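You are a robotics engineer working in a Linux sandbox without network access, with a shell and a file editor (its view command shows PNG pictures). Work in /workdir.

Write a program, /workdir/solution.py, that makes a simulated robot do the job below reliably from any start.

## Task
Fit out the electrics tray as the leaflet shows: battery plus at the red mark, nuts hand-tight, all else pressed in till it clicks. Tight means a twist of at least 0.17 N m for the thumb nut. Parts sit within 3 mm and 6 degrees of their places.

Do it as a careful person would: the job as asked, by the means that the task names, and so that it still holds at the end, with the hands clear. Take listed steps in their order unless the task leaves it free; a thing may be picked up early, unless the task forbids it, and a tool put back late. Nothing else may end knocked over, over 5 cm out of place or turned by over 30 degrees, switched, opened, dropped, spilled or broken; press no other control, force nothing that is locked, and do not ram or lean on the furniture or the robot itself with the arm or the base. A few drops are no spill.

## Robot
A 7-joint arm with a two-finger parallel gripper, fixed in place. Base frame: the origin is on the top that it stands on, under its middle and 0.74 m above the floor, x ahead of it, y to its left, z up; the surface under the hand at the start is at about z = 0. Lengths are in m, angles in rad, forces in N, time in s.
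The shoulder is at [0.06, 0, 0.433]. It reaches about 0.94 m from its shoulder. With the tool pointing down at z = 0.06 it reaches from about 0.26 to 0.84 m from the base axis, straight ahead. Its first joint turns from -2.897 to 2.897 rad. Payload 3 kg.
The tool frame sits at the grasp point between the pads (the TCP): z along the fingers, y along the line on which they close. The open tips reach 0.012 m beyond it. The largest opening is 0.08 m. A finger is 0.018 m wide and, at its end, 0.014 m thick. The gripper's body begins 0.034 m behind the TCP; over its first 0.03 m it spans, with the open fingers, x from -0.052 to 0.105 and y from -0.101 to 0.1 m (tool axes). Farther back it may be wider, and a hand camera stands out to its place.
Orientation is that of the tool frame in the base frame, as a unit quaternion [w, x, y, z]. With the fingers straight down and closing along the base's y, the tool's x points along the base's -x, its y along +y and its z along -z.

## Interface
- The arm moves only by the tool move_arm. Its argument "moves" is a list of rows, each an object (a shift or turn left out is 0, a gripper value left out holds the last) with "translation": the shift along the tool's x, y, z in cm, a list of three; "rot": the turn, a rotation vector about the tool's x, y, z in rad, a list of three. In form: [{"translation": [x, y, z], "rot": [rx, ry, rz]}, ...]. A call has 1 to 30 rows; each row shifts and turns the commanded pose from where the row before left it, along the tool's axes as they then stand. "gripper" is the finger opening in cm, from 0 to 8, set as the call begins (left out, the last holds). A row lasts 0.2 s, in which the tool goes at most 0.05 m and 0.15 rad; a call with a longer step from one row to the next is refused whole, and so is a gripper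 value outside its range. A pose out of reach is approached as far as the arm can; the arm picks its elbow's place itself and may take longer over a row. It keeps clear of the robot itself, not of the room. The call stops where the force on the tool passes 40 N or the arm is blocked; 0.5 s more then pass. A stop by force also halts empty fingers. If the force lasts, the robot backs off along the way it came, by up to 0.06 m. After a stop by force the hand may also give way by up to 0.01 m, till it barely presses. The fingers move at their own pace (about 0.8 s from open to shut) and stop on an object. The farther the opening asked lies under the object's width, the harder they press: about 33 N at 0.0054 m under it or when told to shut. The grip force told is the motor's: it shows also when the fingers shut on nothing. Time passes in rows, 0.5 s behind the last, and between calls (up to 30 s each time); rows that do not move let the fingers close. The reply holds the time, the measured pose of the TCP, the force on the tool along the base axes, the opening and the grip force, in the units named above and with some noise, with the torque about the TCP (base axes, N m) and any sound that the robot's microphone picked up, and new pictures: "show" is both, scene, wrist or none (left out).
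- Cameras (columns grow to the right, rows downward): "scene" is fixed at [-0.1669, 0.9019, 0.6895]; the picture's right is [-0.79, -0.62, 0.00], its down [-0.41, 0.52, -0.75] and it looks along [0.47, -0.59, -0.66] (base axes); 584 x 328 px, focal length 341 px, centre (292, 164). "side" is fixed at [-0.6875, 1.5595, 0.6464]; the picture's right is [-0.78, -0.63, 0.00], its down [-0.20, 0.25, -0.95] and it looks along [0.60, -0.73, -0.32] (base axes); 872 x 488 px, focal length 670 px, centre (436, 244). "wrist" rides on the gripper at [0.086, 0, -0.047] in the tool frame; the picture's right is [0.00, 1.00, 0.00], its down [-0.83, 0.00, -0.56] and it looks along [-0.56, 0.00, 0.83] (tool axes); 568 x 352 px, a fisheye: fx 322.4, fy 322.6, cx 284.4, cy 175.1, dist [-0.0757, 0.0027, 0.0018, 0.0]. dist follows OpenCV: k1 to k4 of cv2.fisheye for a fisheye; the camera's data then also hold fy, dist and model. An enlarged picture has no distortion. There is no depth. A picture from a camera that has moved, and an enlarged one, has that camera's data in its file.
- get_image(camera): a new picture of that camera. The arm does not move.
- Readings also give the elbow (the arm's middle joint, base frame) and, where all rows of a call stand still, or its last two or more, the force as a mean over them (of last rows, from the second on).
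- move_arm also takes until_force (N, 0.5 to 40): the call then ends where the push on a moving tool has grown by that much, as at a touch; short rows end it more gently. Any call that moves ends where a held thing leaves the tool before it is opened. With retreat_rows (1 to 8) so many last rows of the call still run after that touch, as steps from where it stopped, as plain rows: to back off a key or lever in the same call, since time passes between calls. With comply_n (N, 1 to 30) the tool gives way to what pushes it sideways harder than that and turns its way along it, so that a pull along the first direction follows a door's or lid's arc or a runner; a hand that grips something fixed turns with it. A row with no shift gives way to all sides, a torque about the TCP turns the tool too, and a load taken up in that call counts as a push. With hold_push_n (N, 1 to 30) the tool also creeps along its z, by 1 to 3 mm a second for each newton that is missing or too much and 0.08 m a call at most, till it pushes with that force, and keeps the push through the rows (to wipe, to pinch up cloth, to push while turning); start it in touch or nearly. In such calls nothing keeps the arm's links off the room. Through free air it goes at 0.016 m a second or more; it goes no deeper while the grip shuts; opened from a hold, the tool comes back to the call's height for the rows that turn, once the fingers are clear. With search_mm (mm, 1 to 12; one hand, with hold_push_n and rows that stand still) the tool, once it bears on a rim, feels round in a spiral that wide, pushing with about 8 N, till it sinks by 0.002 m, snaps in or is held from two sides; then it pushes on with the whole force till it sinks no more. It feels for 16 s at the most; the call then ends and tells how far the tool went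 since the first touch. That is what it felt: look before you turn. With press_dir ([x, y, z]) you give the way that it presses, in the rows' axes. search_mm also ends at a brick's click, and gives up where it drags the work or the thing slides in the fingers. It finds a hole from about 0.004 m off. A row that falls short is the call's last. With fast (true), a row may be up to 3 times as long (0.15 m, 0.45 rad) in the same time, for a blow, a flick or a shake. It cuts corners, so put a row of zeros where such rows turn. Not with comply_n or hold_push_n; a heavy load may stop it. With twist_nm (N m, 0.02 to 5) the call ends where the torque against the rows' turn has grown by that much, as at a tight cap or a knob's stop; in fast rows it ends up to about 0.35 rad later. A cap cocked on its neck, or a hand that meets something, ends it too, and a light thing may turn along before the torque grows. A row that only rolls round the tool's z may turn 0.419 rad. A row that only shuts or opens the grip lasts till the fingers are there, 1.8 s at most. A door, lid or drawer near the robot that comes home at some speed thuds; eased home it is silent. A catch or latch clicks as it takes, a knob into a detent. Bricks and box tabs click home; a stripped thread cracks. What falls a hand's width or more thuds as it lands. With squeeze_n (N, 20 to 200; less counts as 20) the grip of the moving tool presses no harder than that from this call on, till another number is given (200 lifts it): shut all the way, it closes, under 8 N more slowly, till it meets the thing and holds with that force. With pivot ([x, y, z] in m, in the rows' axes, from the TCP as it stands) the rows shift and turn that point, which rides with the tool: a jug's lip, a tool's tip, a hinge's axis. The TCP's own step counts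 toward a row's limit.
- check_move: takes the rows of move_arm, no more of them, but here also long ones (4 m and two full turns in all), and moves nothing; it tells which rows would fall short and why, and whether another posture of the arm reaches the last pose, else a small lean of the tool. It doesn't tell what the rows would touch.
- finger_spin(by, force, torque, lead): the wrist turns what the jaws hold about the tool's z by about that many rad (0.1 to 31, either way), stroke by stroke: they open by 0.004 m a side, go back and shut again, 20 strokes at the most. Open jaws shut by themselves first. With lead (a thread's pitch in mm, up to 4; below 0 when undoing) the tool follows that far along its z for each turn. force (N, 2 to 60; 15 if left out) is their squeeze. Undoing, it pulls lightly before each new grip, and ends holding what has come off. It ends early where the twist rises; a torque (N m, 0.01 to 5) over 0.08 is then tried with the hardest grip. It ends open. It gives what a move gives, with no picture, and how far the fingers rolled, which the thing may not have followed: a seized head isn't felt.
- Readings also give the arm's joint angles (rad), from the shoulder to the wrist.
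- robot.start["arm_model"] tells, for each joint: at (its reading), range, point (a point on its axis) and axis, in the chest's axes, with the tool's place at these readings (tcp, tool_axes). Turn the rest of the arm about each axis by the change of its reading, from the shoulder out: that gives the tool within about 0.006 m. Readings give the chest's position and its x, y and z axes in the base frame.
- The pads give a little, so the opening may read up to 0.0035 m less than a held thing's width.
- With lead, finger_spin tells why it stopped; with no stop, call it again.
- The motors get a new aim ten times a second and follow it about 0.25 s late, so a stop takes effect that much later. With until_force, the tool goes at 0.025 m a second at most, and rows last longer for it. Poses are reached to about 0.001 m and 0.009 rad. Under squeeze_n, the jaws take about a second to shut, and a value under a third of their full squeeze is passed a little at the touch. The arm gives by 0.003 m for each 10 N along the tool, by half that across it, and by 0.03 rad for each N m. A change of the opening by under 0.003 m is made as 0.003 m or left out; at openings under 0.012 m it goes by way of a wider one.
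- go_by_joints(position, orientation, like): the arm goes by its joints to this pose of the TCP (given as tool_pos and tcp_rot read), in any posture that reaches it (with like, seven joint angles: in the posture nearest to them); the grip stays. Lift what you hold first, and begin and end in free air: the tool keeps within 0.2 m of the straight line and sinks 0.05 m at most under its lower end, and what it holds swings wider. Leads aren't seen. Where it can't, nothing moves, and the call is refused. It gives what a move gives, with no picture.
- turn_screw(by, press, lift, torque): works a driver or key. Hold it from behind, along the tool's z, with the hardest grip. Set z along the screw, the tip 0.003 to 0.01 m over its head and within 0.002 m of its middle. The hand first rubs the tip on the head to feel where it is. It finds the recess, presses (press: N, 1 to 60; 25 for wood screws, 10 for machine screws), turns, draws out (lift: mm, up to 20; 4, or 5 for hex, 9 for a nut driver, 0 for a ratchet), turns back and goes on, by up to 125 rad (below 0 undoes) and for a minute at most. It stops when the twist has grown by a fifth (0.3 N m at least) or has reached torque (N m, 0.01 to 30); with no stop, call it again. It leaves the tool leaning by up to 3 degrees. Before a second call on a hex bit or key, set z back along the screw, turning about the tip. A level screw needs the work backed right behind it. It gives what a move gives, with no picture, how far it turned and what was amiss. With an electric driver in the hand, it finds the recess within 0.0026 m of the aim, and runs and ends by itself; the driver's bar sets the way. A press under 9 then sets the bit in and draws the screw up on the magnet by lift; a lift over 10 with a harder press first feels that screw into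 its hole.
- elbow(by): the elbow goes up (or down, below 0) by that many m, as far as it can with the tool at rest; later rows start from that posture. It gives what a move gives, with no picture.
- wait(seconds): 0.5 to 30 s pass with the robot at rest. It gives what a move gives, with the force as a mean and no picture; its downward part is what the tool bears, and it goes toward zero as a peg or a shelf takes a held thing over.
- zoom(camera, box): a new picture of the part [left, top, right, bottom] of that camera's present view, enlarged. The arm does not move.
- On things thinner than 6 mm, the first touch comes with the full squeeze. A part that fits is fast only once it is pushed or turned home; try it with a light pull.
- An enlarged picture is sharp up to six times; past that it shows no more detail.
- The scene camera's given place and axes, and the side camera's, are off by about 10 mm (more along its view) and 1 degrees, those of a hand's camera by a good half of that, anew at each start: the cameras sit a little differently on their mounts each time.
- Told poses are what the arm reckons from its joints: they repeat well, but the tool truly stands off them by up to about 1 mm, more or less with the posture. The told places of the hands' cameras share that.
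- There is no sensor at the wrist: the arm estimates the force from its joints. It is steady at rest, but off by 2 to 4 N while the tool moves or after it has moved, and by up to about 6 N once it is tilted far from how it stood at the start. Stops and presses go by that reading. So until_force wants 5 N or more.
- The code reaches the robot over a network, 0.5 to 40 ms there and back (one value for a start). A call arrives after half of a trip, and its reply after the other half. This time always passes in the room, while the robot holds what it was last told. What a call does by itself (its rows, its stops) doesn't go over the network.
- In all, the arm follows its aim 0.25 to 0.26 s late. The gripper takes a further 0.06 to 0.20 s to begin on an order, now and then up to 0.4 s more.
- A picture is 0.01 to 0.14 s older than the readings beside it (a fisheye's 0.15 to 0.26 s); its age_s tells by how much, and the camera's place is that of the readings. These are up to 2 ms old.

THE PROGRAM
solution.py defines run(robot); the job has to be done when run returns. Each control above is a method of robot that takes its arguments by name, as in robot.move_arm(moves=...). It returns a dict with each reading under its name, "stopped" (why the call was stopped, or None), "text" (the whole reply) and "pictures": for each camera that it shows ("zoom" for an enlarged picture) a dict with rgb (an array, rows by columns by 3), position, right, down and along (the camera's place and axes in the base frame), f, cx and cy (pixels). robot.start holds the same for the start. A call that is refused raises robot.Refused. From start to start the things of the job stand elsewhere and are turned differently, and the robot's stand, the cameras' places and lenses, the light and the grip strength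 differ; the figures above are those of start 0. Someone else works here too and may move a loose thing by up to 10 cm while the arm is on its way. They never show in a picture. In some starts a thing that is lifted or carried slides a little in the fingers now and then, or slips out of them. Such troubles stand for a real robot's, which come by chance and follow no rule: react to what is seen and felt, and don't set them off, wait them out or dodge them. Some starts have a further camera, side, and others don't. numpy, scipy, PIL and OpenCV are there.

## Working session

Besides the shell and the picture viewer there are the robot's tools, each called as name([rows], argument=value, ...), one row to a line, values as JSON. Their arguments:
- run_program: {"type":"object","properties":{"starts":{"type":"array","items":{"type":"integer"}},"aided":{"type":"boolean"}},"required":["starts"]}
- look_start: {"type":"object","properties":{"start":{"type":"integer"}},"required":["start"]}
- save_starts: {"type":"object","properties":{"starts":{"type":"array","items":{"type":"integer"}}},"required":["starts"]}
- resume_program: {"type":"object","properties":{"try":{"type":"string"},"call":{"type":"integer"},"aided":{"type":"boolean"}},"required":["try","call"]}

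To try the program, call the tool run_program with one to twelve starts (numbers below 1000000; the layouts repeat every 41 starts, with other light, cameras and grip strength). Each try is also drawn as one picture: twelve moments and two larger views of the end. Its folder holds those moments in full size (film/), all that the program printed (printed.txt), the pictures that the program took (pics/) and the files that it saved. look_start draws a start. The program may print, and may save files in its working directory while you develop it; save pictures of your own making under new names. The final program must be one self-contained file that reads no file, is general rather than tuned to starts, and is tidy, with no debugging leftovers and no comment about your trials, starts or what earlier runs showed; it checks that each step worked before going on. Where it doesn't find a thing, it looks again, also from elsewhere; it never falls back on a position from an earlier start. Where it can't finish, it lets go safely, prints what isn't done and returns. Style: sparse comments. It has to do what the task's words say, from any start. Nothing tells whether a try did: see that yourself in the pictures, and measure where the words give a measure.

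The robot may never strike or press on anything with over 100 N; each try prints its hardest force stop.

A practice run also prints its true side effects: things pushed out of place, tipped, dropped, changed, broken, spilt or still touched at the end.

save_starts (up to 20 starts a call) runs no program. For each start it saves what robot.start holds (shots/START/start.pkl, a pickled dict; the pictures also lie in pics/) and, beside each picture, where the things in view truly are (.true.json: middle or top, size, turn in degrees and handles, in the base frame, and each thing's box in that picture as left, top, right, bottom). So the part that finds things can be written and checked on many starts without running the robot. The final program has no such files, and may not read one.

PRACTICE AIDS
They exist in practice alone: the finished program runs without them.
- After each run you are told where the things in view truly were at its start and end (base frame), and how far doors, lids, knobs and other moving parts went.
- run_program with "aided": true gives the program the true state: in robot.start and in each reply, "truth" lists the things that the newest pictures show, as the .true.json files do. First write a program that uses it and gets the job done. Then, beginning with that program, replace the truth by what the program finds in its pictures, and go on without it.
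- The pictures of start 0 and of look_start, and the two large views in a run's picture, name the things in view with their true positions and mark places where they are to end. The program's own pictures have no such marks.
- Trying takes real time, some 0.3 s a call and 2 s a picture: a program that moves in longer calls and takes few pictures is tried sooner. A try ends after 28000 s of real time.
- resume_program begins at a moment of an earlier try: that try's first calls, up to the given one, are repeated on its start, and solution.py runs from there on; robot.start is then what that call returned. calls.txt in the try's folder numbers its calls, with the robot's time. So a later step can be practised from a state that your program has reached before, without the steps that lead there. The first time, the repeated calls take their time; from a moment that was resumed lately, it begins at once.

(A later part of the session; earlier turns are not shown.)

```bash
cd /workdir; ls; ls src dev runs; wc -l src/*; cat dev/build.sh; cat dev/seg.py
```

```text
dev
pics
runs
shots
solution.py
src
start0
viz
dev:
BP.pkl
_all.py
ba.py
ba3.pkl
big.py
build.sh
cal_0.pkl
cal_1.pkl
cal_10.pkl
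cal_11.pkl
cal_12.pkl
cal_13.pkl
cal_14.pkl
cal_15.pkl
cal_16.pkl
cal_17.pkl
cal_18.pkl
cal_19.pkl
cal_2.pkl
cal_20.pkl
cal_21.pkl
cal_22.pkl
cal_23.pkl
cal_24.pkl
cal_25.pkl
cal_26.pkl
cal_27.pkl
cal_28.pkl
cal_29.pkl
cal_3.pkl
cal_30.pkl
cal_31.pkl
cal_32.pkl
cal_33.pkl
cal_34.pkl
cal_35.pkl
cal_36.pkl
cal_37.pkl
cal_38.pkl
cal_39.pkl
cal_4.pkl
cal_40.pkl
cal_5.pkl
cal_6.pkl
cal_7.pkl
cal_8.pkl
cal_9.pkl
clicks.py
col.pkl
collect.py
d1.txt
d2.txt
det.py
det_0.pkl
det_1.pkl
det_10.pkl
det_11.pkl
det_12.pkl
det_13.pkl
det_14.pkl
det_15.pkl
det_16.pkl
det_17.pkl
det_18.pkl
det_19.pkl
det_2.pkl
det_20.pkl
det_21.pkl
det_22.pkl
det_23.pkl
det_24.pkl
det_25.pkl
det_26.pkl
det_27.pkl
det_28.pkl
det_29.pkl
det_3.pkl
det_30.pkl
det_31.pkl
det_32.pkl
det_33.pkl
det_34.pkl
det_35.pkl
det_36.pkl
det_37.pkl
det_38.pkl
det_39.pkl
det_4.pkl
det_40.pkl
det_5.pkl
det_6.pkl
det_7.pkl
det_8.pkl
det_9.pkl
dims.py
drifts.py
drives.py
drops.py
e.py
ed.py
exp0.py
exp_body.py
exp_jobs.py
f.sh
g.sh
handgrid.py
hands.py
hues.py
ihc.py
ihf.py
ihs.py
iht.py
kin0.py
leaf.pkl
lg.sh
lib0.py
meas.py
mk.sh
mkhand.py
mock.py
off.py
ph.sh
phys.py
picks.py
pics3.pkl
pock.py
resume.py
rot.py
s1.txt
s2.txt
seg.py
sheet.py
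show.py
sim.py
slides.py
slides2.py
spy.py
src_v1
src_v2a
src_v2b
src_v2c
src_v2d
src_v2e
src_v2f
st.py
stats.py
sv.py
t1.py
t10.py
t11.py
t12.py
t13.py
t14.py
t15.py
t16.py
t17.py
t18.py
t19.py
t2.py
t20.py
t21.py
t22.py
t3.py
t30.py
t31.py
t32.py
t33.py
t4.py
t40.py
t41.py
t42.py
t43.py
t44.py
t45.py
t46.py
t47.py
t48.py
t49.py
t5.py
t50.py
t51.py
t52.py
t53.py
t54.py
t55.py
t56.py
t57.py
t58.py
t6.py
t60.py
t61.py
t62.py
t63.py
t7.py
t70.py
t71.py
t72.py
t8.py
t80.py
t81.py
t82.py
t83.py
t84.py
t85.py
t9.py
t_pry.py
tc.py
th.py
th1.py
th2.py
th3.py
th4.py
th5.py
th6.py
th7.py
tmp.pkl
top.py
truths.py
util.py
x.py
x_drag.py

runs:
002_start1
005_start3
006_start3
007_start3
008_start3
009_start3
010_start3
011_start3
012_start3
013_start3
014_start3
015_start3
016_start3
017_start3
018_start3
019_start3
020_start4
020_start5
020_start6
021_start5
022_start5
023_start5
024_start5
025_start3
026_start3
027_start3
028_start17
028_start3
029_start0
029_start1
029_start10
029_start11
029_start12
029_start2
029_start4
029_start5
029_start6
029_start7
029_start8
029_start9
030_start13
030_start14
030_start15
030_start16
030_start18
030_start19
030_start20
030_start21
030_start22
030_start23
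030_start24
030_start25
031_start26
031_start27
031_start28
031_start29
031_start30
031_start31
031_start32
031_start33
032_start34
032_start35
032_start36
032_start37
032_start38
032_start39
032_start40
033_start34
034_start13
034_start15
034_start17
034_start19
035_start15
036_start15
037_start13
037_start15
037_start17
037_start19
037_start21
037_start23
037_start26
037_start27
037_start28
038_start1
038_start13
038_start17
038_start19
038_start23
038_start26
038_start27
038_start28
038_start6
038_start9
039_start1
040_start41
040_start45
040_start46
040_start47
040_start50
040_start52
040_start53
040_start63
040_start73
040_start77
041_start21
042_start16
042_start39
042_start8
043_start8
044_start104
044_start118
044_start43
044_start49
044_start57
044_start67
044_start79
044_start80
044_start81
044_start86
045_start12
045_start3
046_start108
046_start120
046_start121
046_start122
046_start145
046_start84
046_start87
046_start90
046_start94
046_start98
047_start124
047_start126
047_start127
047_start130
047_start132
047_start133
047_start134
047_start136
047_start137
047_start138
048_start124
049_start140
049_start141
049_start142
049_start143
049_start144
049_start146
049_start147
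049_start148
049_start150

src:
10_geometry.py
20_arm.py
30_seeing.py
40_bench.py
45_parts.py
47_search.py
50_station.py
60_planning.py
62_planner.py
70_lookout.py
80_fitter.py
90_run.py
   178 src/10_geometry.py
   243 src/20_arm.py
   399 src/30_seeing.py
   147 src/40_bench.py
   135 src/45_parts.py
   185 src/47_search.py
   305 src/50_station.py
   145 src/60_planning.py
   520 src/62_planner.py
   220 src/70_lookout.py
   580 src/80_fitter.py
    12 src/90_run.py
  3069 total
#!/bin/bash
# build.sh [extra files]: src/*.py + extras -> solution.py
cd /workdir; cat src/[0-9]*.py "$@" > solution.py; python3 -c "import ast;ast.parse(open('solution.py').read())"
LIMIT=3600
def HOOK(S,log):
    prep=Fitter.prepare
    def prepare(self):
        prep(self)
        if int(self.robot.start['pictures']['wrist']['rgb'].sum())%5==0:
            print('WIDE TEST'); log('WIDE TEST')
            p=self.parts[-1]; T=p.T; p.T=None; p.mirages=Boxes(p.kind.boxes.at(T).T,p.kind.boxes.h+6)
            try: self.survey_anew()
            finally: log('wide result',p.T is not None and p.kind.middle(p.T)); p.mirages=Boxes(); self.note(p,T,False)
    Fitter.prepare=prepare
```

```bash
cd /workdir; cat src/70_lookout.py
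```

```text
# ---------------------------------------------------------------- keeping track of the parts

STOCK = ([BATTERY, COVER, IGNITION, FLASHER, REGULATOR, RELAY, RELAY, BAR, NUT, NUT, RED_CAP, BLACK_CAP]
         + [FUSES[amps] for amps in (30, 15, 10, 10, 20, 5)])
ANYWHERE = Boxes.span((-500, 500), (-200, 230), (0, 115))


def difference(kind, A, B):
    """How far apart two poses of a part put its corners."""
    return norm(carry(A, kind.corners)[:, None] - carry(B, kind.corners)).min(1).max()


def slot_poses(kind, T):
    """The ways in which a fuse may lean, if it stands in a slot."""
    for x, y, foot, _ in SLOTS if kind in FUSES.values() and T[2, 2] > 0.8 else ():
        if norm(kind.middle(T)[:2] - (x, y)) < 6:
            poses = pose((x, y, 7), rot(1, steps(1, 1 / 3) * (0.45 if foot == PLATE_TOP else 0.28))) @ pose(-7 * UP)
            return shifted(poses, np.outer(foot - kind.lowest(poses), UP))
    return []


class Lookout(Planner):
    def __init__(self, robot):
        super().__init__(robot)
        self.parts = [Part(kind) for kind in STOCK]
        self.inspected = None
        self.surveys = 0

    def look(self, points, grain=0.3):
        """A view of the points; the arm's frame is set right by it."""
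        self.arm.base = self.nominal
        view = self.shoot(points, grain)
        self.arm.base = self.relate(view, self.boxes() + self.load.at(self.arm.T)) @ self.nominal
        slip = (carry(self.arm.base @ inv(self.nominal), [view.middle])[0] - view.middle) * (1, 1, 0)
        self.nominal = shifted(self.nominal, 0.5 * slip * (norm(slip) > 1.8))
        return view

    def look_from(self, bearing, centre, distance, points, grain=0.3):
        try:
            self.travel(*self.viewpoint(centre, distance, bearing))
        except Trouble:
            return []
        return [self.look(points, grain)]

    def bearings(self):
        present = np.arctan2(self.arm.T[1, 0], self.arm.T[0, 0])
        roomy = 1 if self.arm.q[6] > -0.8 else -1
        return present + roomy * np.array([0, 2.1, 4.2, 1.0])

    def note(self, part, T, sure):
        """The clear cover looks alike from both sides, so it is taken to lie as it did before."""
        if part.kind is COVER and T[:3, 2] @ (UP if part.T is None else part.T[:3, 2]) < 0:
            T = T @ COVER.flip
        part.T, part.last, part.sure = T, part.kind.middle(T), sure

    def seek(self, part, views, region, least=0.42):
        """Searches the views for a part; a pose is offered only once till a close look has confirmed it."""
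        find = search(part.kind, views, region, self.scenery + self.boxes() + part.mirages)
        if find and find.share > least + 0.08 * part.misses:
            self.note(part, find.T, find.share > 0.72 and find.resting and part.kind is not NUT)
            part.mirages += part.kind.boxes.at(find.T)

    def take_stock(self, views, region, least=0.42):
        """Searches for the missing parts; tells whether all are found."""
        for view in views:
            self.relate(view, self.boxes())
        for part in self.parts:
            if part.T is None:
                self.seek(part, views, region, least)
        return all(part.T is not None for part in self.parts)

    def survey_anew(self):
        """Looks over the bench, and over the whole table if that leaves a part missing or in doubt."""
        self.loose, self.arm.base = ANYWHERE, self.nominal
        self.surveys += 1
        turn = 0.7 * (-1) ** self.surveys
        try:
            views = self.survey(turn)
            if not self.take_stock(views, WORKPLACE, 0.6):
                self.take_stock(views + self.survey(turn, -250.0) + self.survey(turn, 270.0), TABLE)
        finally:
            self.loose = Boxes()

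    def hunt(self, part):
        """Looks for a lost part round its last place, then everywhere."""
        if part.last is not None:
            x, y, _ = centre = part.last * (1, 1, 0) + 20 * UP
            part.last, views = None, []
            self.loose = Boxes.block(260, 260, (0, 30 + 2 * part.kind.radius), x, y)
            for bearing in self.bearings():
                if len(views) < 2:
                    views += self.look_from(bearing, centre, 300, centre + CORNERS * (140, 140, 0), 0.45)
            self.loose = Boxes()
            self.seek(part, views, (x - 135, x + 135, y - 135, y + 135))
        if part.T is None:
            self.survey_anew()
        if part.T is None:
            part.mirages, part.misses = Boxes(), 0
            raise Trouble('the %s was not found' % part.kind.name)

    def patches(self, part, views):
        kind = part.kind
        return patches_round(kind, views, kind.middle(part.T), kind.radius + 6, self.scenery + FITTINGS + self.boxes(part))

    def locate(self, part, views):
        """The part near the place where it is thought to be."""
        kind, known, patches = part.kind, self.scenery + self.boxes(part), self.patches(part, views)
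        if not patches:
            return None
        best = best_of(kind, [refine(kind, patches, T, True, 2.5, 0.3) for T in slot_poses(kind, part.T)], known)
        if best and best.share > 0.62:
            return best
        x, y, _ = centre = kind.middle(part.T)
        far = 14 + kind.radius
        best = settle(kind, patches, part.T)
        for enough, attempt in ((0.85, lambda: search_near(kind, views, centre, 14, known)),
                                (0.72, lambda: search_by_colour(kind, views, (x - far, x + far, y - far, y + far), known))):
            if best.share < enough:
                best = max(best, attempt() or best, key=lambda find: find.score)
        if kind is NUT:
            best = max(best, settle(kind, patches, best.T @ kind.flip), key=lambda find: find.score)
        return best

    def inspect(self, part):
        """Looks closely at a part from several sides; one that is not there counts as lost."""
        kind, centre, views, find = part.kind, part.kind.middle(part.T), [], None
        points = centre + CORNERS * (kind.radius + 22) * (1, 1, 0.5)
        for bearing in self.bearings():
            views += self.look_from(bearing, centre, 130 + 1.7 * kind.radius, points, 0.3 + kind.radius / 600)
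            if len(views) > 1:
                find = self.locate(part, views)
                if len(views) > 2 or not find or not 0.4 < find.share < 0.7:
                    break
        if not find or find.share < 0.5 + 0.12 * part.misses:
            if part.misses:
                mirage = kind.boxes.at(part.T)
                part.mirages += Boxes(mirage.T, mirage.h + 4)
            part.T, part.sure = None, False
            return
        self.note(part, find.T, True)
        self.inspected = part
        if not part.misses:
            part.mirages = Boxes()
        for other in self.parts:
            if other is not part and other.T is not None and not other.seat:
                patches = other.kind.boxes.at(other.T).distance(centre).min() < kind.radius + 25 and self.patches(other, views)
                find = patches and settle(other.kind, patches, other.T)
                if find and find.share > 0.65:
                    self.note(other, find.T, other.sure)

    def glance(self, part, also=()):
        points = part.kind.middle(part.T) + CORNERS * (part.kind.radius + 20) * (1, 1, 0.4)
        return self.look(np.r_[points, np.reshape(also, (-1, 3))], 0.3 + part.kind.radius / 400)

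    def sighted(self, part, views=None, lifts=(0,)):
        """Tells whether the part lies as thought, by a look from where the hand is; small shifts are taken over."""
        kind = part.kind
        patches = self.patches(part, views or [self.glance(part)])
        find = patches and max((refine(kind, patches, shifted(part.T, UP * lift), True, rise=0.05) for lift in lifts),
                               key=lambda find: find.score)
        if find and not find.hidden and find.share > 0.55 and difference(kind, find.T, part.T) < 4 + kind.radius / 20:
            self.note(part, find.T, True)
        else:
            part.sure = part is self.inspected and (not find or find.hidden or find.share > 0.38)
        return part.sure

    def seams(self):
        shape = Shape(1)
        for side in (-1, 1):
            start = np.array([9, side * (self.arm.width / 2 + 9.3), -2])
            shape.edge(start, start + 10 * UP, EYE[0], EYE[0], -side * EYE[1], shape.FLAT, True)
        return shape

    def play(self, view):
        """How far the pair of fingers stands off the tool's middle, by the seams behind their pads."""
        seams, hand = self.seams(), self.arm.T
        patch = Patch(view, hand[:3, 3], self.arm.width / 2 + 25, 'bright', 0.15)
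        patch.blockers = Boxes()
        off, = align(seams, [patch], lambda x: [inv(view.T) @ hand @ pose(EYE[1] * x)], [1.5], (2, 1.2, 0.7))
        good, due = support(seams, [patch], hand @ pose(EYE[1] * off))
        return np.clip(off, -1.3, 1.3) * (good > max(0.65 * due, 6))

    def in_hand(self, view, part, loose=False):
        """The grip on a held part, which may have slid or turned, and how well the view bears it out."""
        kind, hand, held = part.kind, self.arm.T, inv(part.centred)
        size = np.clip(kind.radius / 11.5, 1, 2.3)
        pads = fingers(self.arm.width - 1.2, self.arm.width).at(hand)
        patch = Patch(view, kind.middle(hand @ held), kind.radius + 12 * size, kind.colour, 0.15 * size, pads, kind.accent)
        to_camera = inv(view.T) @ hand
        sight = unit((kind.middle(held) - inv(to_camera)[:3, 3]) * (1, 0, 1))
        axes = np.array([sight, EYE[1], np.cross(sight, EYE[1])])

        def attempt(start):
            def place(x):
                return moved(start, np.r_[x[:3] @ axes, x[3:]], kind.centre)

            spread, reaches = (0.8, 0.8, 0.8, 0.02, 0.04, 0.02), np.sqrt(size) * np.array([1.5, 1, 0.6, 0.4])
            found = place(align(kind.shape, [patch], lambda x: [to_camera @ place(x)], spread, reaches))
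            counts = support(kind.shape, [patch], hand @ found), snugness(kind.shape, patch, hand @ found, 0.15 * size)
            slide, turn = norm((kind.middle(found) - kind.middle(held))[::2]), norm(spin_of(found[:3, :3] @ held[:3, :3].T))
            return (sum(good / max(due, 1.5 * kind.radius) for good, due in counts)
                    - 0.16 * np.tanh(slide / size / 2) - (0.45 if loose else 1.2) * turn), found

        def best_of_moves(origin, moves):
            return max((attempt(moved(origin, move, kind.centre)) for move in moves), key=lambda item: item[0])

        slides = grid(size * steps(6.75, 0.75), steps(1.2, 1.2), size * steps(6.75, 0.75))
        turns = grid([0], steps(0.3, 0.1) if loose else steps(0.06, 0.06), [0])
        poses = np.array([moved(held, np.r_[0, 0, 0, turn], kind.centre) for turn in turns])
        votes, moves = patch.sweep(kind.shape, hand @ poses, slides @ axes @ hand[:3, :3].T, 0.5 * size), [np.zeros(6)]
        for _ in range(9):
            i, j = np.unravel_index(votes.argmax(), votes.shape)
            moves.append(np.r_[slides[j] @ axes, turns[i]])
            votes[:, norm((slides - slides[j]) / (2.5, 1.5, 1.2)) < size] = -np.inf
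        found = best_of_moves(held, moves)[1]
        found = best_of_moves(found, [np.r_[size * far * sight, 0, 0, 0] for far in steps(6, 1.2)])[1]
        score, found = best_of_moves(found, [(0, y, 0, 0, turn, 0) for y in steps(1.3, 1.3) for turn in steps(0.12, 0.12)])
        return (inv(found) if score > 0.55 else part.G), score
```

```bash
cd /workdir; cat src/80_fitter.py | head -520
```

```text
# ---------------------------------------------------------------- handling the parts

TIGHT = 0.17
NUT_HOME = 114.0
DITHER = [(0, 0), (0, 0), (1.3, 0), (-1.3, 0), (0, 1.2), (0, -1.2), (2.4, 0), (-2.4, 0)]


def flush(kind, G, width):
    """The grip once the closing fingers have turned the part onto a pair of faces about this far apart."""
    held = inv(G)
    R = held[:3, :3]
    faces = np.r_[R.T, -R.T]
    if kind.round:
        faces = np.array([R[:, 2], -R[:, 2], unit(EYE[1] - R[:, 2] * R[1, 2])])
    face = min(faces, key=lambda n: angle_between(n, EYE[1]) + min(abs(np.ptp(kind.span(n @ R)) - width - 1.3) / 12, 0.5))
    held = moved(held, np.r_[0, 0, 0, unit(np.cross(face, EYE[1])) * angle_between(face, EYE[1])], kind.centre)
    reach = carry(held, kind.corners)[:, 1]
    return inv(shifted(held, -EYE[1] * (reach.max() + reach.min()) / 2))


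def breadth(part):
    by_blades = part.kind in FUSES.values() and carry(inv(part.G), part.kind.corners[:8])[:, 2].min() > TIP - 1.2
    return np.ptp((BLADES if by_blades and abs(part.G[1, 1]) > 0.9 else part.kind).span(part.G[:3, 1]))


def upright(T, foot):
    return pose(foot, rot(2, np.arctan2(T[1, 0], T[0, 0])))


class Handler(Lookout):
    """Picks parts up, sets them down and pushes them."""

    def __init__(self, robot):
        super().__init__(robot)
        self.held = None

    def opening(self, P, width, way, obstacles):
        """How far to open the fingers round a part: as wide as the room beside it bears."""
        least = passage(P[None], width, way, obstacles)[0]
        for spare in (6, 4.5, 3.2, 2.2, 1.5):
            if passage(P[None], width, way, obstacles, spare=spare)[0] <= max(least + 0.1, tightness(spare)):
                break
        return min(width + 2 * spare, 80)

    def hover(self, P, way=UP, height=HOVER, extra=0.0):
        """Goes to where the tool can come straight down on P from, or up to extra higher."""
        self.shun(P)
        A = shifted(P, way * height)
        for more in (extra, extra / 2, 0) if extra else [0]:
            L = shifted(A, UP * more)
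            q = self.posture(P, [A, L], self.fixed)[0]
            if q is not None and (not more or min(self.gaps(q[None])) > 6):
                break
        else:
            raise Trouble('a place is out of reach')
        if norm(L[:3, 3] - self.arm.T[:3, 3]) > 25 or abs(q - self.arm.q).max() > 0.3:
            self.travel(L, q)
        elif not self.arm.line(L, 10):
            raise Trouble('the arm was stopped on its way')
        self.failed = self.failed[:-1]

    def descend(self, P, way=UP, gap=4.0, past=0.0):
        """Comes down on P, the last part slowly; returns how far it is left short."""
        self.inspected = None
        aim = self.arm.approach(P, way, gap)
        if aim is not None:
            self.arm.feel(shifted(aim, -way * past), 5.5, 1.3)
        return (self.arm.T[:3, 3] - P[:3, 3]) @ way

    def withdraw(self, way=UP, far=HOVER):
        """Backs off in a straight line, short of the robot's stand and the leaflet."""
        T = shifted(self.arm.T, np.outer(np.linspace(0, far, 12), way))
        room = clearance(fingers(0, self.arm.width) + HAND + self.load, T, self.scenery).min(1)
        self.arm.line(T[np.cumprod(room > min(room[0], 4) - 1).sum() - 1], 8)

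    def retarget(self, plan):
        """The pinch on the part as it is seen from over it, or None if it has to be planned anew."""
        part, kind = plan.part, plan.part.kind
        before, tight = part.T, self.arm.width - plan.width < 8
        view = self.glance(part, carry(self.arm.T, 1.15 * self.seams().p) if tight else ())
        if not self.sighted(part, [view]):
            return None
        if kind.round:
            turn = spin(np.cross(before[:3, 2], part.T[:3, 2]))
            part.T = kind.placed(turn @ before[:3, :3], kind.middle(part.T))
        P = part.T @ plan.G
        planned, now = passage(np.array([plan.P, P]), plan.width, plan.way, self.around(part))
        if now > planned + 2.5:
            if difference(kind, part.T, before) < 0.5:
                self.shun(plan.P)
            return None
        return shifted(P, -P[:3, 1] * self.play(view)) if tight else P

    def pick(self, plan):
        part, kind, arm = plan.part, plan.part.kind, self.arm
        arm.grip(self.opening(plan.P, plan.width, plan.way, self.around(part)))
        self.hover(plan.P, plan.way, extra=0.7 * kind.radius)
        P = self.retarget(plan)
        if P is None:
            return False
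        self.shun(P)
        part.sure = False
        arm.line(shifted(P, plan.way * HOVER), 10)
        depth = carry(part.T, kind.corners)[:, 2].max() - fingers(arm.width, arm.width).at(P).corners()[:, 2].min()
        short = self.descend(P, plan.way, np.clip(depth + 1, 4, 14))
        if short > 2.5:
            self.withdraw(plan.way, HOVER - min(short, 20))
            raise Trouble('the fingers met something beside the ' + kind.name)
        if arm.stopped:
            arm.nudge(UP * 0.4)
        opening, G = arm.width, inv(part.T) @ arm.T
        arm.grip(0)
        if arm.stopped:
            arm.nudge(UP * 0.8)
            arm.grip(0)
        part.G = flush(kind, G, arm.width)
        if not -4.2 < arm.width - breadth(part) < 2 + 4 * (not plan.flush) or arm.width < 0.9:
            part.misses = min(part.misses + (arm.width < 0.9), 2)
            arm.grip(opening)
            self.withdraw(plan.way)
            raise Trouble('the fingers missed the ' + kind.name)
        if part.seat:
            part.seat.part, part.seat.clicked, part.seat = None, False, None
        self.held, self.load = part, kind.boxes.at(inv(part.G))
        part.T, part.mirages, part.misses = None, Boxes(), 0
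        arm.feel(shifted(arm.goal, plan.way * 12), 9 + 5 * (kind is BATTERY), 2.5)
        self.withdraw(plan.way, HOVER - 8)
        self.check_hold()
        if arm.stopped and arm.T[2, 3] < P[2, 3] + 10:
            self.release(arm.T @ inv(part.G), False)
            raise Trouble('the %s is stuck' % kind.name)
        self.failed = self.failed[:-1]
        return True

    def check_hold(self):
        part = self.held
        if self.arm.width < 0.9 or self.arm.lost:
            part.last = part.kind.middle(self.arm.T @ inv(part.G))
            self.held, self.load, part.moves, part.parks = None, Boxes(), 0, 0
            raise Trouble('the %s slipped from the fingers' % part.kind.name)
        if self.arm.width < breadth(part) - 6:
            part.G = flush(part.kind, part.G, self.arm.width)

    def look_at_load(self, points=(), loose=False):
        """Finds the grip on the held part; if it shows badly, also from higher up, before another background."""
        part, kind, grips = self.held, self.held.kind, []
        for attempt in range(2):
            if attempt:
                self.withdraw(far=20)
            self.check_hold()
            corners = carry(self.arm.T @ inv(part.G), kind.centre + (kind.corners - kind.centre) * 1.3)
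            view = self.look(np.r_[corners, np.reshape(points, (-1, 3))], 0.28 + kind.radius / 600)
            grips.append(self.in_hand(view, part, loose))
            if grips[0][1] > (1.12 if kind in FUSES.values() else 0.9):
                break
        part.G = max(grips, key=lambda grip: grip[1])[0]
        self.load = kind.boxes.at(inv(part.G))
        return view

    def release(self, T, sure=True):
        part, arm = self.held, self.arm
        arm.grip(self.opening(arm.T, breadth(part), UP, self.around(part)))
        self.held, self.load, part.T = None, Boxes(), T
        self.note(part, T, sure)
        self.withdraw(far=HOVER + 0.5 * part.kind.radius)

    def set_down(self, end, seat):
        part, arm = self.held, self.arm
        T = self.free_spot(part, end, breadth(part), arm.T[:3, 3], seat)
        self.hover(T @ part.G, height=20)
        self.look_at_load(T[:3, 3] + CORNERS * (20, 20, 0))
        P = T @ part.G
        level = clearance(fingers(arm.width, arm.width + 12) + HAND, P, GROUND).min() > -0.8
        if not level:
            P = pose(P[:3, 3], arm.T[:3, :3])
            P = shifted(P, UP * (part.kind.lowest(T) - part.kind.lowest(P @ inv(part.G))))
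        arm.line(shifted(P, UP * 20), 10)
        for height, force, step in ((4, 7, 4), (-2.5, 5.5, 1.3)):
            self.check_hold()
            arm.feel(shifted(P, UP * height), force, step)
        self.check_hold()
        short = arm.T[2, 3] - P[2, 3]
        arm.line(shifted(arm.T, UP * 0.3))
        part.moves += 1
        self.release(pose((arm.T @ inv(part.G))[:3, 3] * (1, 1, 0) + UP * T[2, 3], T[:3, :3]),
                     level and short < 2.5 and level_with(part.kind, T)[1] < 0.05)

    def push(self, plan):
        part, arm = plan.part, self.arm
        arm.grip(0)
        self.hover(plan.P, plan.way)
        self.shun(plan.P)
        part.sure = False
        if self.descend(plan.P, plan.way, 10) > 2.5:
            self.withdraw(plan.way, 20)
            raise Trouble('the fingers met something beside the ' + part.kind.name)
        if arm.stopped:
            arm.nudge(UP * 0.6)
        start, along = arm.T[:3, 3], unit(plan.push)
        arm.feel(shifted(arm.goal, plan.push), 10, 3)
        self.note(part, shifted(part.T, along * max(norm(arm.T[:3, 3] - start) - 2.5, 0)), False)
        arm.nudge(-along * 3)
        self.withdraw(plan.way if passage(arm.T[None], 0, UP, self.around(part), spare=0)[0] > 3 else UP)

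    def slide(self, plan):
        part, arm = plan.part, self.arm
        arm.grip(plan.width)
        self.hover(plan.P, plan.way)
        self.look(part.kind.middle(part.T) + CORNERS * (30, 30, 10))
        self.shun(plan.P)
        part.sure = False
        if self.descend(plan.P, plan.way, 4, 3) > 2.5:
            self.withdraw(plan.way, 20)
            raise Trouble('the fingers met something beside the ' + part.kind.name)
        start = arm.T
        arm.rub(plan.path)
        self.note(part, shifted(arm.T @ inv(start) @ part.T, UP * (start[2, 3] - arm.T[2, 3])), False)
        self.withdraw(plan.way if passage(arm.T[None], plan.width, UP, self.around(part), spare=0)[0] > 3 else UP)


class Fitter(Handler):
    """Fills the seats."""

    def __init__(self, robot):
        super().__init__(robot)
        self.steps, self.wanted, self.tight = leaflet(), self.parts[0], False

    def align_seat(self, seat, view):
        """A cap's seat goes with the battery."""
        battery = self.parts[0]
        patch = Patch(view, seat.T[:3, 3], 90, 'grey', 0.3, self.boxes(battery) + self.load.at(self.arm.T), 'red')
        T = fit(BATTERY.shape, [patch], battery.T, [0.8, 0.8, 0.3, 1e-5, 1e-5, 0.01], (2, 1.5, 1, 0.7))
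        seat.T[:2, 3] = carry(T, [(-40 if seat.kind is RED_CAP else 40, -9, 0)])[0, :2]

    def line_up(self, end, goal, loose=False):
        """Looks at the held part over its goal; returns the tool's end pose, or None if the grip does not allow it."""
        part = self.held
        room, height = self.goal_costs(part, goal, part.G[None])[2], goal.entry + 12 - end[2, 3]
        planned = room((end @ part.centred)[None], breadth(part))[0]
        self.hover(end @ part.G, height=height)
        mouth = goal.T[:3, 3] * (1, 1, 0) + UP * goal.entry
        view = self.look_at_load(mouth + CORNERS * (part.kind.radius + 20) * (1, 1, 0), loose)
        if part.kind in (RED_CAP, BLACK_CAP):
            self.align_seat(goal, view)
            end[:2, 3] = goal.T[:2, 3]
        for lift in (0, 0.7, 1.4) if isinstance(goal, Slot) else [0]:
            if room(shifted(end @ part.centred, UP * lift)[None], breadth(part))[0] < min(planned + 2.5, 16):
                P = shifted(end @ part.G, UP * lift)
                self.arm.line(shifted(P, UP * (height - lift)), 10)
                return P
        return None

    def park(self, end, slot):
        """Stands the held fuse in a slot; tells whether that worked."""
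        part, P = self.held, self.line_up(end, slot)
        if P is None:
            return False
        self.descend(P, gap=max(slot.entry + 0.5 - end[2, 3], 1))
        self.check_hold()
        if (self.arm.T @ inv(part.G))[2, 3] > slot.entry - 1.5:
            self.withdraw(far=10)
            self.shun(P)
            return False
        part.moves, part.parks = part.moves + 1, part.parks + 1
        self.release(upright(end, slot.T[:3, 3]), False)
        return True

    def drive(self, P, seat):
        """Pushes the held part into its seat; returns how far it is left short."""
        arm, depth = self.arm, seat.entry - seat.T[2, 3]
        aim = arm.approach(P, UP, depth + 1)
        self.check_hold()
        if aim is not None and not seat.clicks:
            arm.feel(shifted(aim, -UP * 3), 7 + 4 * (seat.kind is BATTERY), 2)
        elif aim is not None and arm.feel(shifted(aim, UP * min(6, depth)), 9, 2) < 3:
            self.check_hold()
            arm.line(shifted(aim, -UP * 8), 1.2, until_force=16)
            if arm.clicked and arm.T[2, 3] > P[2, 3]:
                arm.line(shifted(aim, -UP * 8), 1.2, until_force=11)
            elif not arm.clicked and arm.T[2, 3] < P[2, 3] + 6 and seat.kind not in FUSES.values():
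                arm.line(shifted(aim, -UP * 12), 1.2, until_force=31)
        return arm.T[2, 3] - P[2, 3]

    def grope(self, P, seat):
        """Feels round for the seat with the held part; returns how far it is left short."""
        arm, level = self.arm, self.arm.T[2, 3]
        arm.line(arm.T, hold_push_n=10, search_mm=3, press_dir=(-arm.T[2, :3]).tolist())
        if seat.clicks and not arm.clicked and arm.T[2, 3] < level - 2:
            arm.line(shifted(arm.T, UP * (P[2, 3] - 8 - arm.T[2, 3])), 1.2, until_force=16)
        return arm.T[2, 3] - P[2, 3]

    def insert(self, end, seat):
        """Puts the held part into its seat; tells whether that worked."""
        part, kind, arm = self.held, self.held.kind, self.arm
        fuse, depth, bottomed = kind in FUSES.values(), seat.entry - seat.T[2, 3], 0
        arm.sounds.clear()
        for attempt, offset in enumerate(DITHER[:8 if fuse else 4]):
            P = self.line_up(end, seat, attempt > 0)
            if P is None:
                return False
            short = self.drive(shifted(P, unit(P[:3, :2].T * (1, 1, 0)).T @ offset), seat)
            if short > 2 and not arm.clicked and attempt % 2 and not fuse:
                short = self.grope(P, seat)
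            self.check_hold()
            bottomed += abs(short) < 1.2
            upended = (kind is NUT and short < -2.2) or (kind is COVER and short > 15 and attempt > 2)
            slid = seat.clicks and kind is not COVER and short < -3
            if arm.clicked or bottomed > 2 or (short < 2 and not (fuse or upended or slid)):
                arm.line(shifted(arm.T, UP * 0.3))
                seat.clicked, seat.tries = arm.clicked, 0
                self.release(upright(end, (arm.T @ inv(part.G))[:3, 3] * (1, 1, 0) + UP * seat.T[2, 3]))
                self.sighted(part)
                return True
            self.withdraw(far=max(depth + 12 - short, 8))
            if upended:
                part.G = kind.flip @ part.G
                return False
            if short < -2.5:
                part.G = shifted(part.G, UP * short)
            elif short > depth + 2.5 and attempt == 1 and not fuse and kind is not COVER:
                part.G = shifted(part.G, UP * (short - depth))
        self.shun(P)
        return False

    def pry(self, trapped):
        """Stands a fuse up in its pocket with the blades of the one that is held."""
        arm, part = self.arm, self.held
        for attempt in range(4):
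            self.inspect(trapped)
            if not trapped.trapped or (attempt and self.make_way(trapped)):
                return
            lever = Lever(part.kind, trapped)
            plan = self.ending(part, breadth(part), lever)
            P = self.line_up(plan.end.copy(), lever) if plan.goal is lever else None
            if P is None:
                return
            trapped.sure = False
            if self.descend(P, gap=5) < 1.5:
                start = arm.goal
                for offset in lever.arc():
                    arm.line(shifted(start, offset), 1.5, until_force=20)
            self.withdraw()
            self.check_hold()

    def helper_for(self, trapped):
        """The fuse that is handiest to pry with."""
        def effort(part):
            fitted = any(seat.takes(part.T) for seat in self.steps[0] if seat.kind is part.kind)
            cost = self.pinch(part, part.T, None, goals=[Lever(part.kind, trapped)]).cost
            if cost == np.inf:
                cost = 8 + min(self.pinch(part, part.T, None, skew=False).cost, 30) + 4 * (part.T[2, 2] < 0.6)
            return cost - 4 * (part.moves > 0) + 20 * fitted + 3 * part.setbacks

        spare = [part for part in self.parts if part.kind in FUSES.values() and part.T is not None and not part.trapped]
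        if not spare:
            raise Trouble('there is nothing to pry the %s up with' % trapped.kind.name)
        return min(spare, key=effort)

    def deliver(self, seat, plan=None):
        """Takes the held part towards the seat, or else sets it down."""
        part = self.held
        for goal in [seat] * (3 if part.kind in FUSES.values() else 2) + [None]:
            plan = plan or self.ending(part, breadth(part), goal)
            if plan.cost == np.inf:
                raise Trouble('there is no way to put down the ' + part.kind.name)
            if not plan.goal:
                return self.set_down(plan.end, seat)
            if isinstance(plan.goal, Lever):
                return self.pry(plan.goal.trapped)
            if (self.insert if plan.goal is seat else self.park)(plan.end.copy(), plan.goal):
                return
            plan = None

    def upright_over(self, point, width, part):
        """The easiest pose of the tool, fingers down, at a point."""
        P = pose(point, tool(around(24)))
        costs = 0.15 * norm(P[:, :3, 0] - self.arm.T[:3, 0]) + passage(P, width, UP, self.around(part), spare=0)
        best, _ = cheapest(costs, [lambda i: self.strain(P[i])])
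        if best is None:
            raise Trouble('there is no room over the ' + part.kind.name)
        return P[best]

    def press(self, part, seat):
        """Presses a part home with shut fingers; tells whether it went all the way."""
        arm, kind = self.arm, part.kind
        top = seat.T[:3, 3] + UP * (kind.top + TIP)
        raised = max(carry(part.T, kind.corners)[:, 2].max() + TIP - top[2], 0)
        P = self.upright_over(top, 0, part)
        arm.grip(0)
        self.hover(P, height=raised + 15)
        arm.sounds.clear()
        aim = arm.approach(P, UP, raised + 2)
        for force in (20, 32) if seat.clicks else [12]:
            if aim is not None and not arm.clicked:
                arm.line(shifted(aim, -UP * 13), 1.2, until_force=force)
        short = arm.T[2, 3] - top[2]
        seat.clicked |= arm.clicked
        self.withdraw(far=HOVER + 0.5 * kind.radius)
        self.inspected = None
        part.T = upright(part.T, seat.T[:3, 3] + UP * short * (short > 1.5 and not arm.clicked))
        self.sighted(part)
        return abs(short) < 1.5

    def screw(self, seat):
        """Turns a nut some way down its stud, with the fingers above the battery's posts; tells whether it is tight."""
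        part, arm = seat.part, self.arm
        P = self.upright_over(seat.T[:3, 3] * (1, 1, 0) + UP * (max(part.T[2, 3] + 6.5, 124) + TIP), 33, part)
        arm.grip(34)
        self.hover(P, height=18)
        self.look(seat.T[:3, 3] + CORNERS * (45, 45, 0))
        if self.descend(P, gap=9) > 2:
            self.withdraw(far=15)
            raise Trouble('the fingers met something beside a nut')
        rolled, hard = arm.twirl(np.clip(2 * PI * (part.T[2, 3] - NUT_HOME) + 6, 6, 15))
        part.T = upright(part.T, np.r_[seat.T[:2, 3], max(part.T[2, 3] - rolled / 2 / PI, NUT_HOME)])
        tight = part.T[2, 3] < NUT_HOME + 0.5 and (arm.twist() > TIGHT or hard)
        self.withdraw()
        return tight

    def tighten(self, seats):
        """Turns the nuts by turns, so that the bar stays level, till each is tight beside the other."""
        firm = []
        for seat in seats * 10:
            try:
                if self.screw(seat):
                    firm.append(seat)
            except Trouble as trouble:
                print('Setback:', trouble)
                self.recover()
            if len(firm) > 2 and set(firm[1:]) == set(seats):
                self.tight = True
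                return
        raise Trouble('the nuts did not come tight')

    def finish(self, part, seat):
        """Sees to a part that has entered its seat. One that does not click is taken out again, twice at the most."""
        seat.tries += 1
        home = seat.has(part.T) and (seat.clicked or not seat.clicks)
        if not home and part.kind is not NUT:
            home = self.press(part, seat) or seat.clicked
        if home and seat.clicks and not seat.clicked and seat.doubts < 2:
            seat.tries, seat.doubts = 3, seat.doubts + 1
        elif home and part.sure and seat.has(part.T):
            part.seat, seat.part, self.failed = seat, part, self.failed[:0]
            self.tight &= part.kind not in (BAR, NUT)
            if part.kind in FUSES.values():
                part.T = seat.T

    def advance(self, seat):
        """Takes one step towards filling the seat."""
        self.slots = {}
        if self.held:
            return self.deliver(next((s for s in [seat] + self.steps[0] if s.kind is self.held.kind and not s.part), None))
        for part in self.parts:
            if part.T is None and part.last is not None:
                return self.hunt(part)
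        part = min((p for p in self.parts if p.kind is seat.kind and not p.seat), key=lambda p: p.remoteness(seat))
        self.wanted = part
        if part.T is None:
            return self.hunt(part)
        if not part.sure:
            return self.inspect(part)
        if seat.takes(part.T) and seat.tries < 3:
            return self.finish(part, seat)
        seat.clicked = False
        undone = [s for seats in itertools.takewhile(lambda seats: seat not in seats, self.steps) for s in seats if not s.part]
        if undone and part.moves:
            return self.fill(undone[0])
        self.act(*self.plan_for(part, None if undone else seat))

    def plan_for(self, part, seat):
        """The next step for a part, and the seat that whatever is picked up in it is bound for."""
        plan = None
        if part.trapped and self.pinch(part, part.T, seat).cost > 20:
            plan = self.make_way(part)
            if not plan:
                helper = self.helper_for(part)
                part, seat = helper, Lever(helper.kind, part)
        plan = plan or self.next_step(part, seat)
        if plan.cost == np.inf and part.setbacks > 1:
            plan = self.clearing(part)
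        if plan.cost == np.inf:
            part.sure = False
            raise Trouble('there is no way to take hold of the ' + part.kind.name)
        return plan, seat if plan.part is part else None

    def act(self, plan, seat):
        if not plan.part.sure or (not hasattr(plan, 'G') and plan.part is not self.inspected):
            self.inspect(plan.part)
        elif plan.path is not None:
            self.slide(plan)
        elif plan.push is not None:
            self.push(plan)
        elif self.pick(plan):
            if not plan.flush:
                self.look_at_load(loose=True)
            self.deliver(seat, plan if plan.flush else None)

    def fill(self, seat):
        setbacks = 0
        for _ in range(30):
            if seat.part or setbacks > 5:
                break
            try:
                self.advance(seat)
            except (Trouble, self.robot.Refused) as trouble:
                print('Setback:', trouble)
                setbacks += 1
                self.wanted.setbacks += 1
                self.recover()

    def recover(self):
        if self.held:
            try:
                self.check_hold()
            except Trouble:
                pass
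        if min(self.gaps(self.arm.q[None])) < 6:
```

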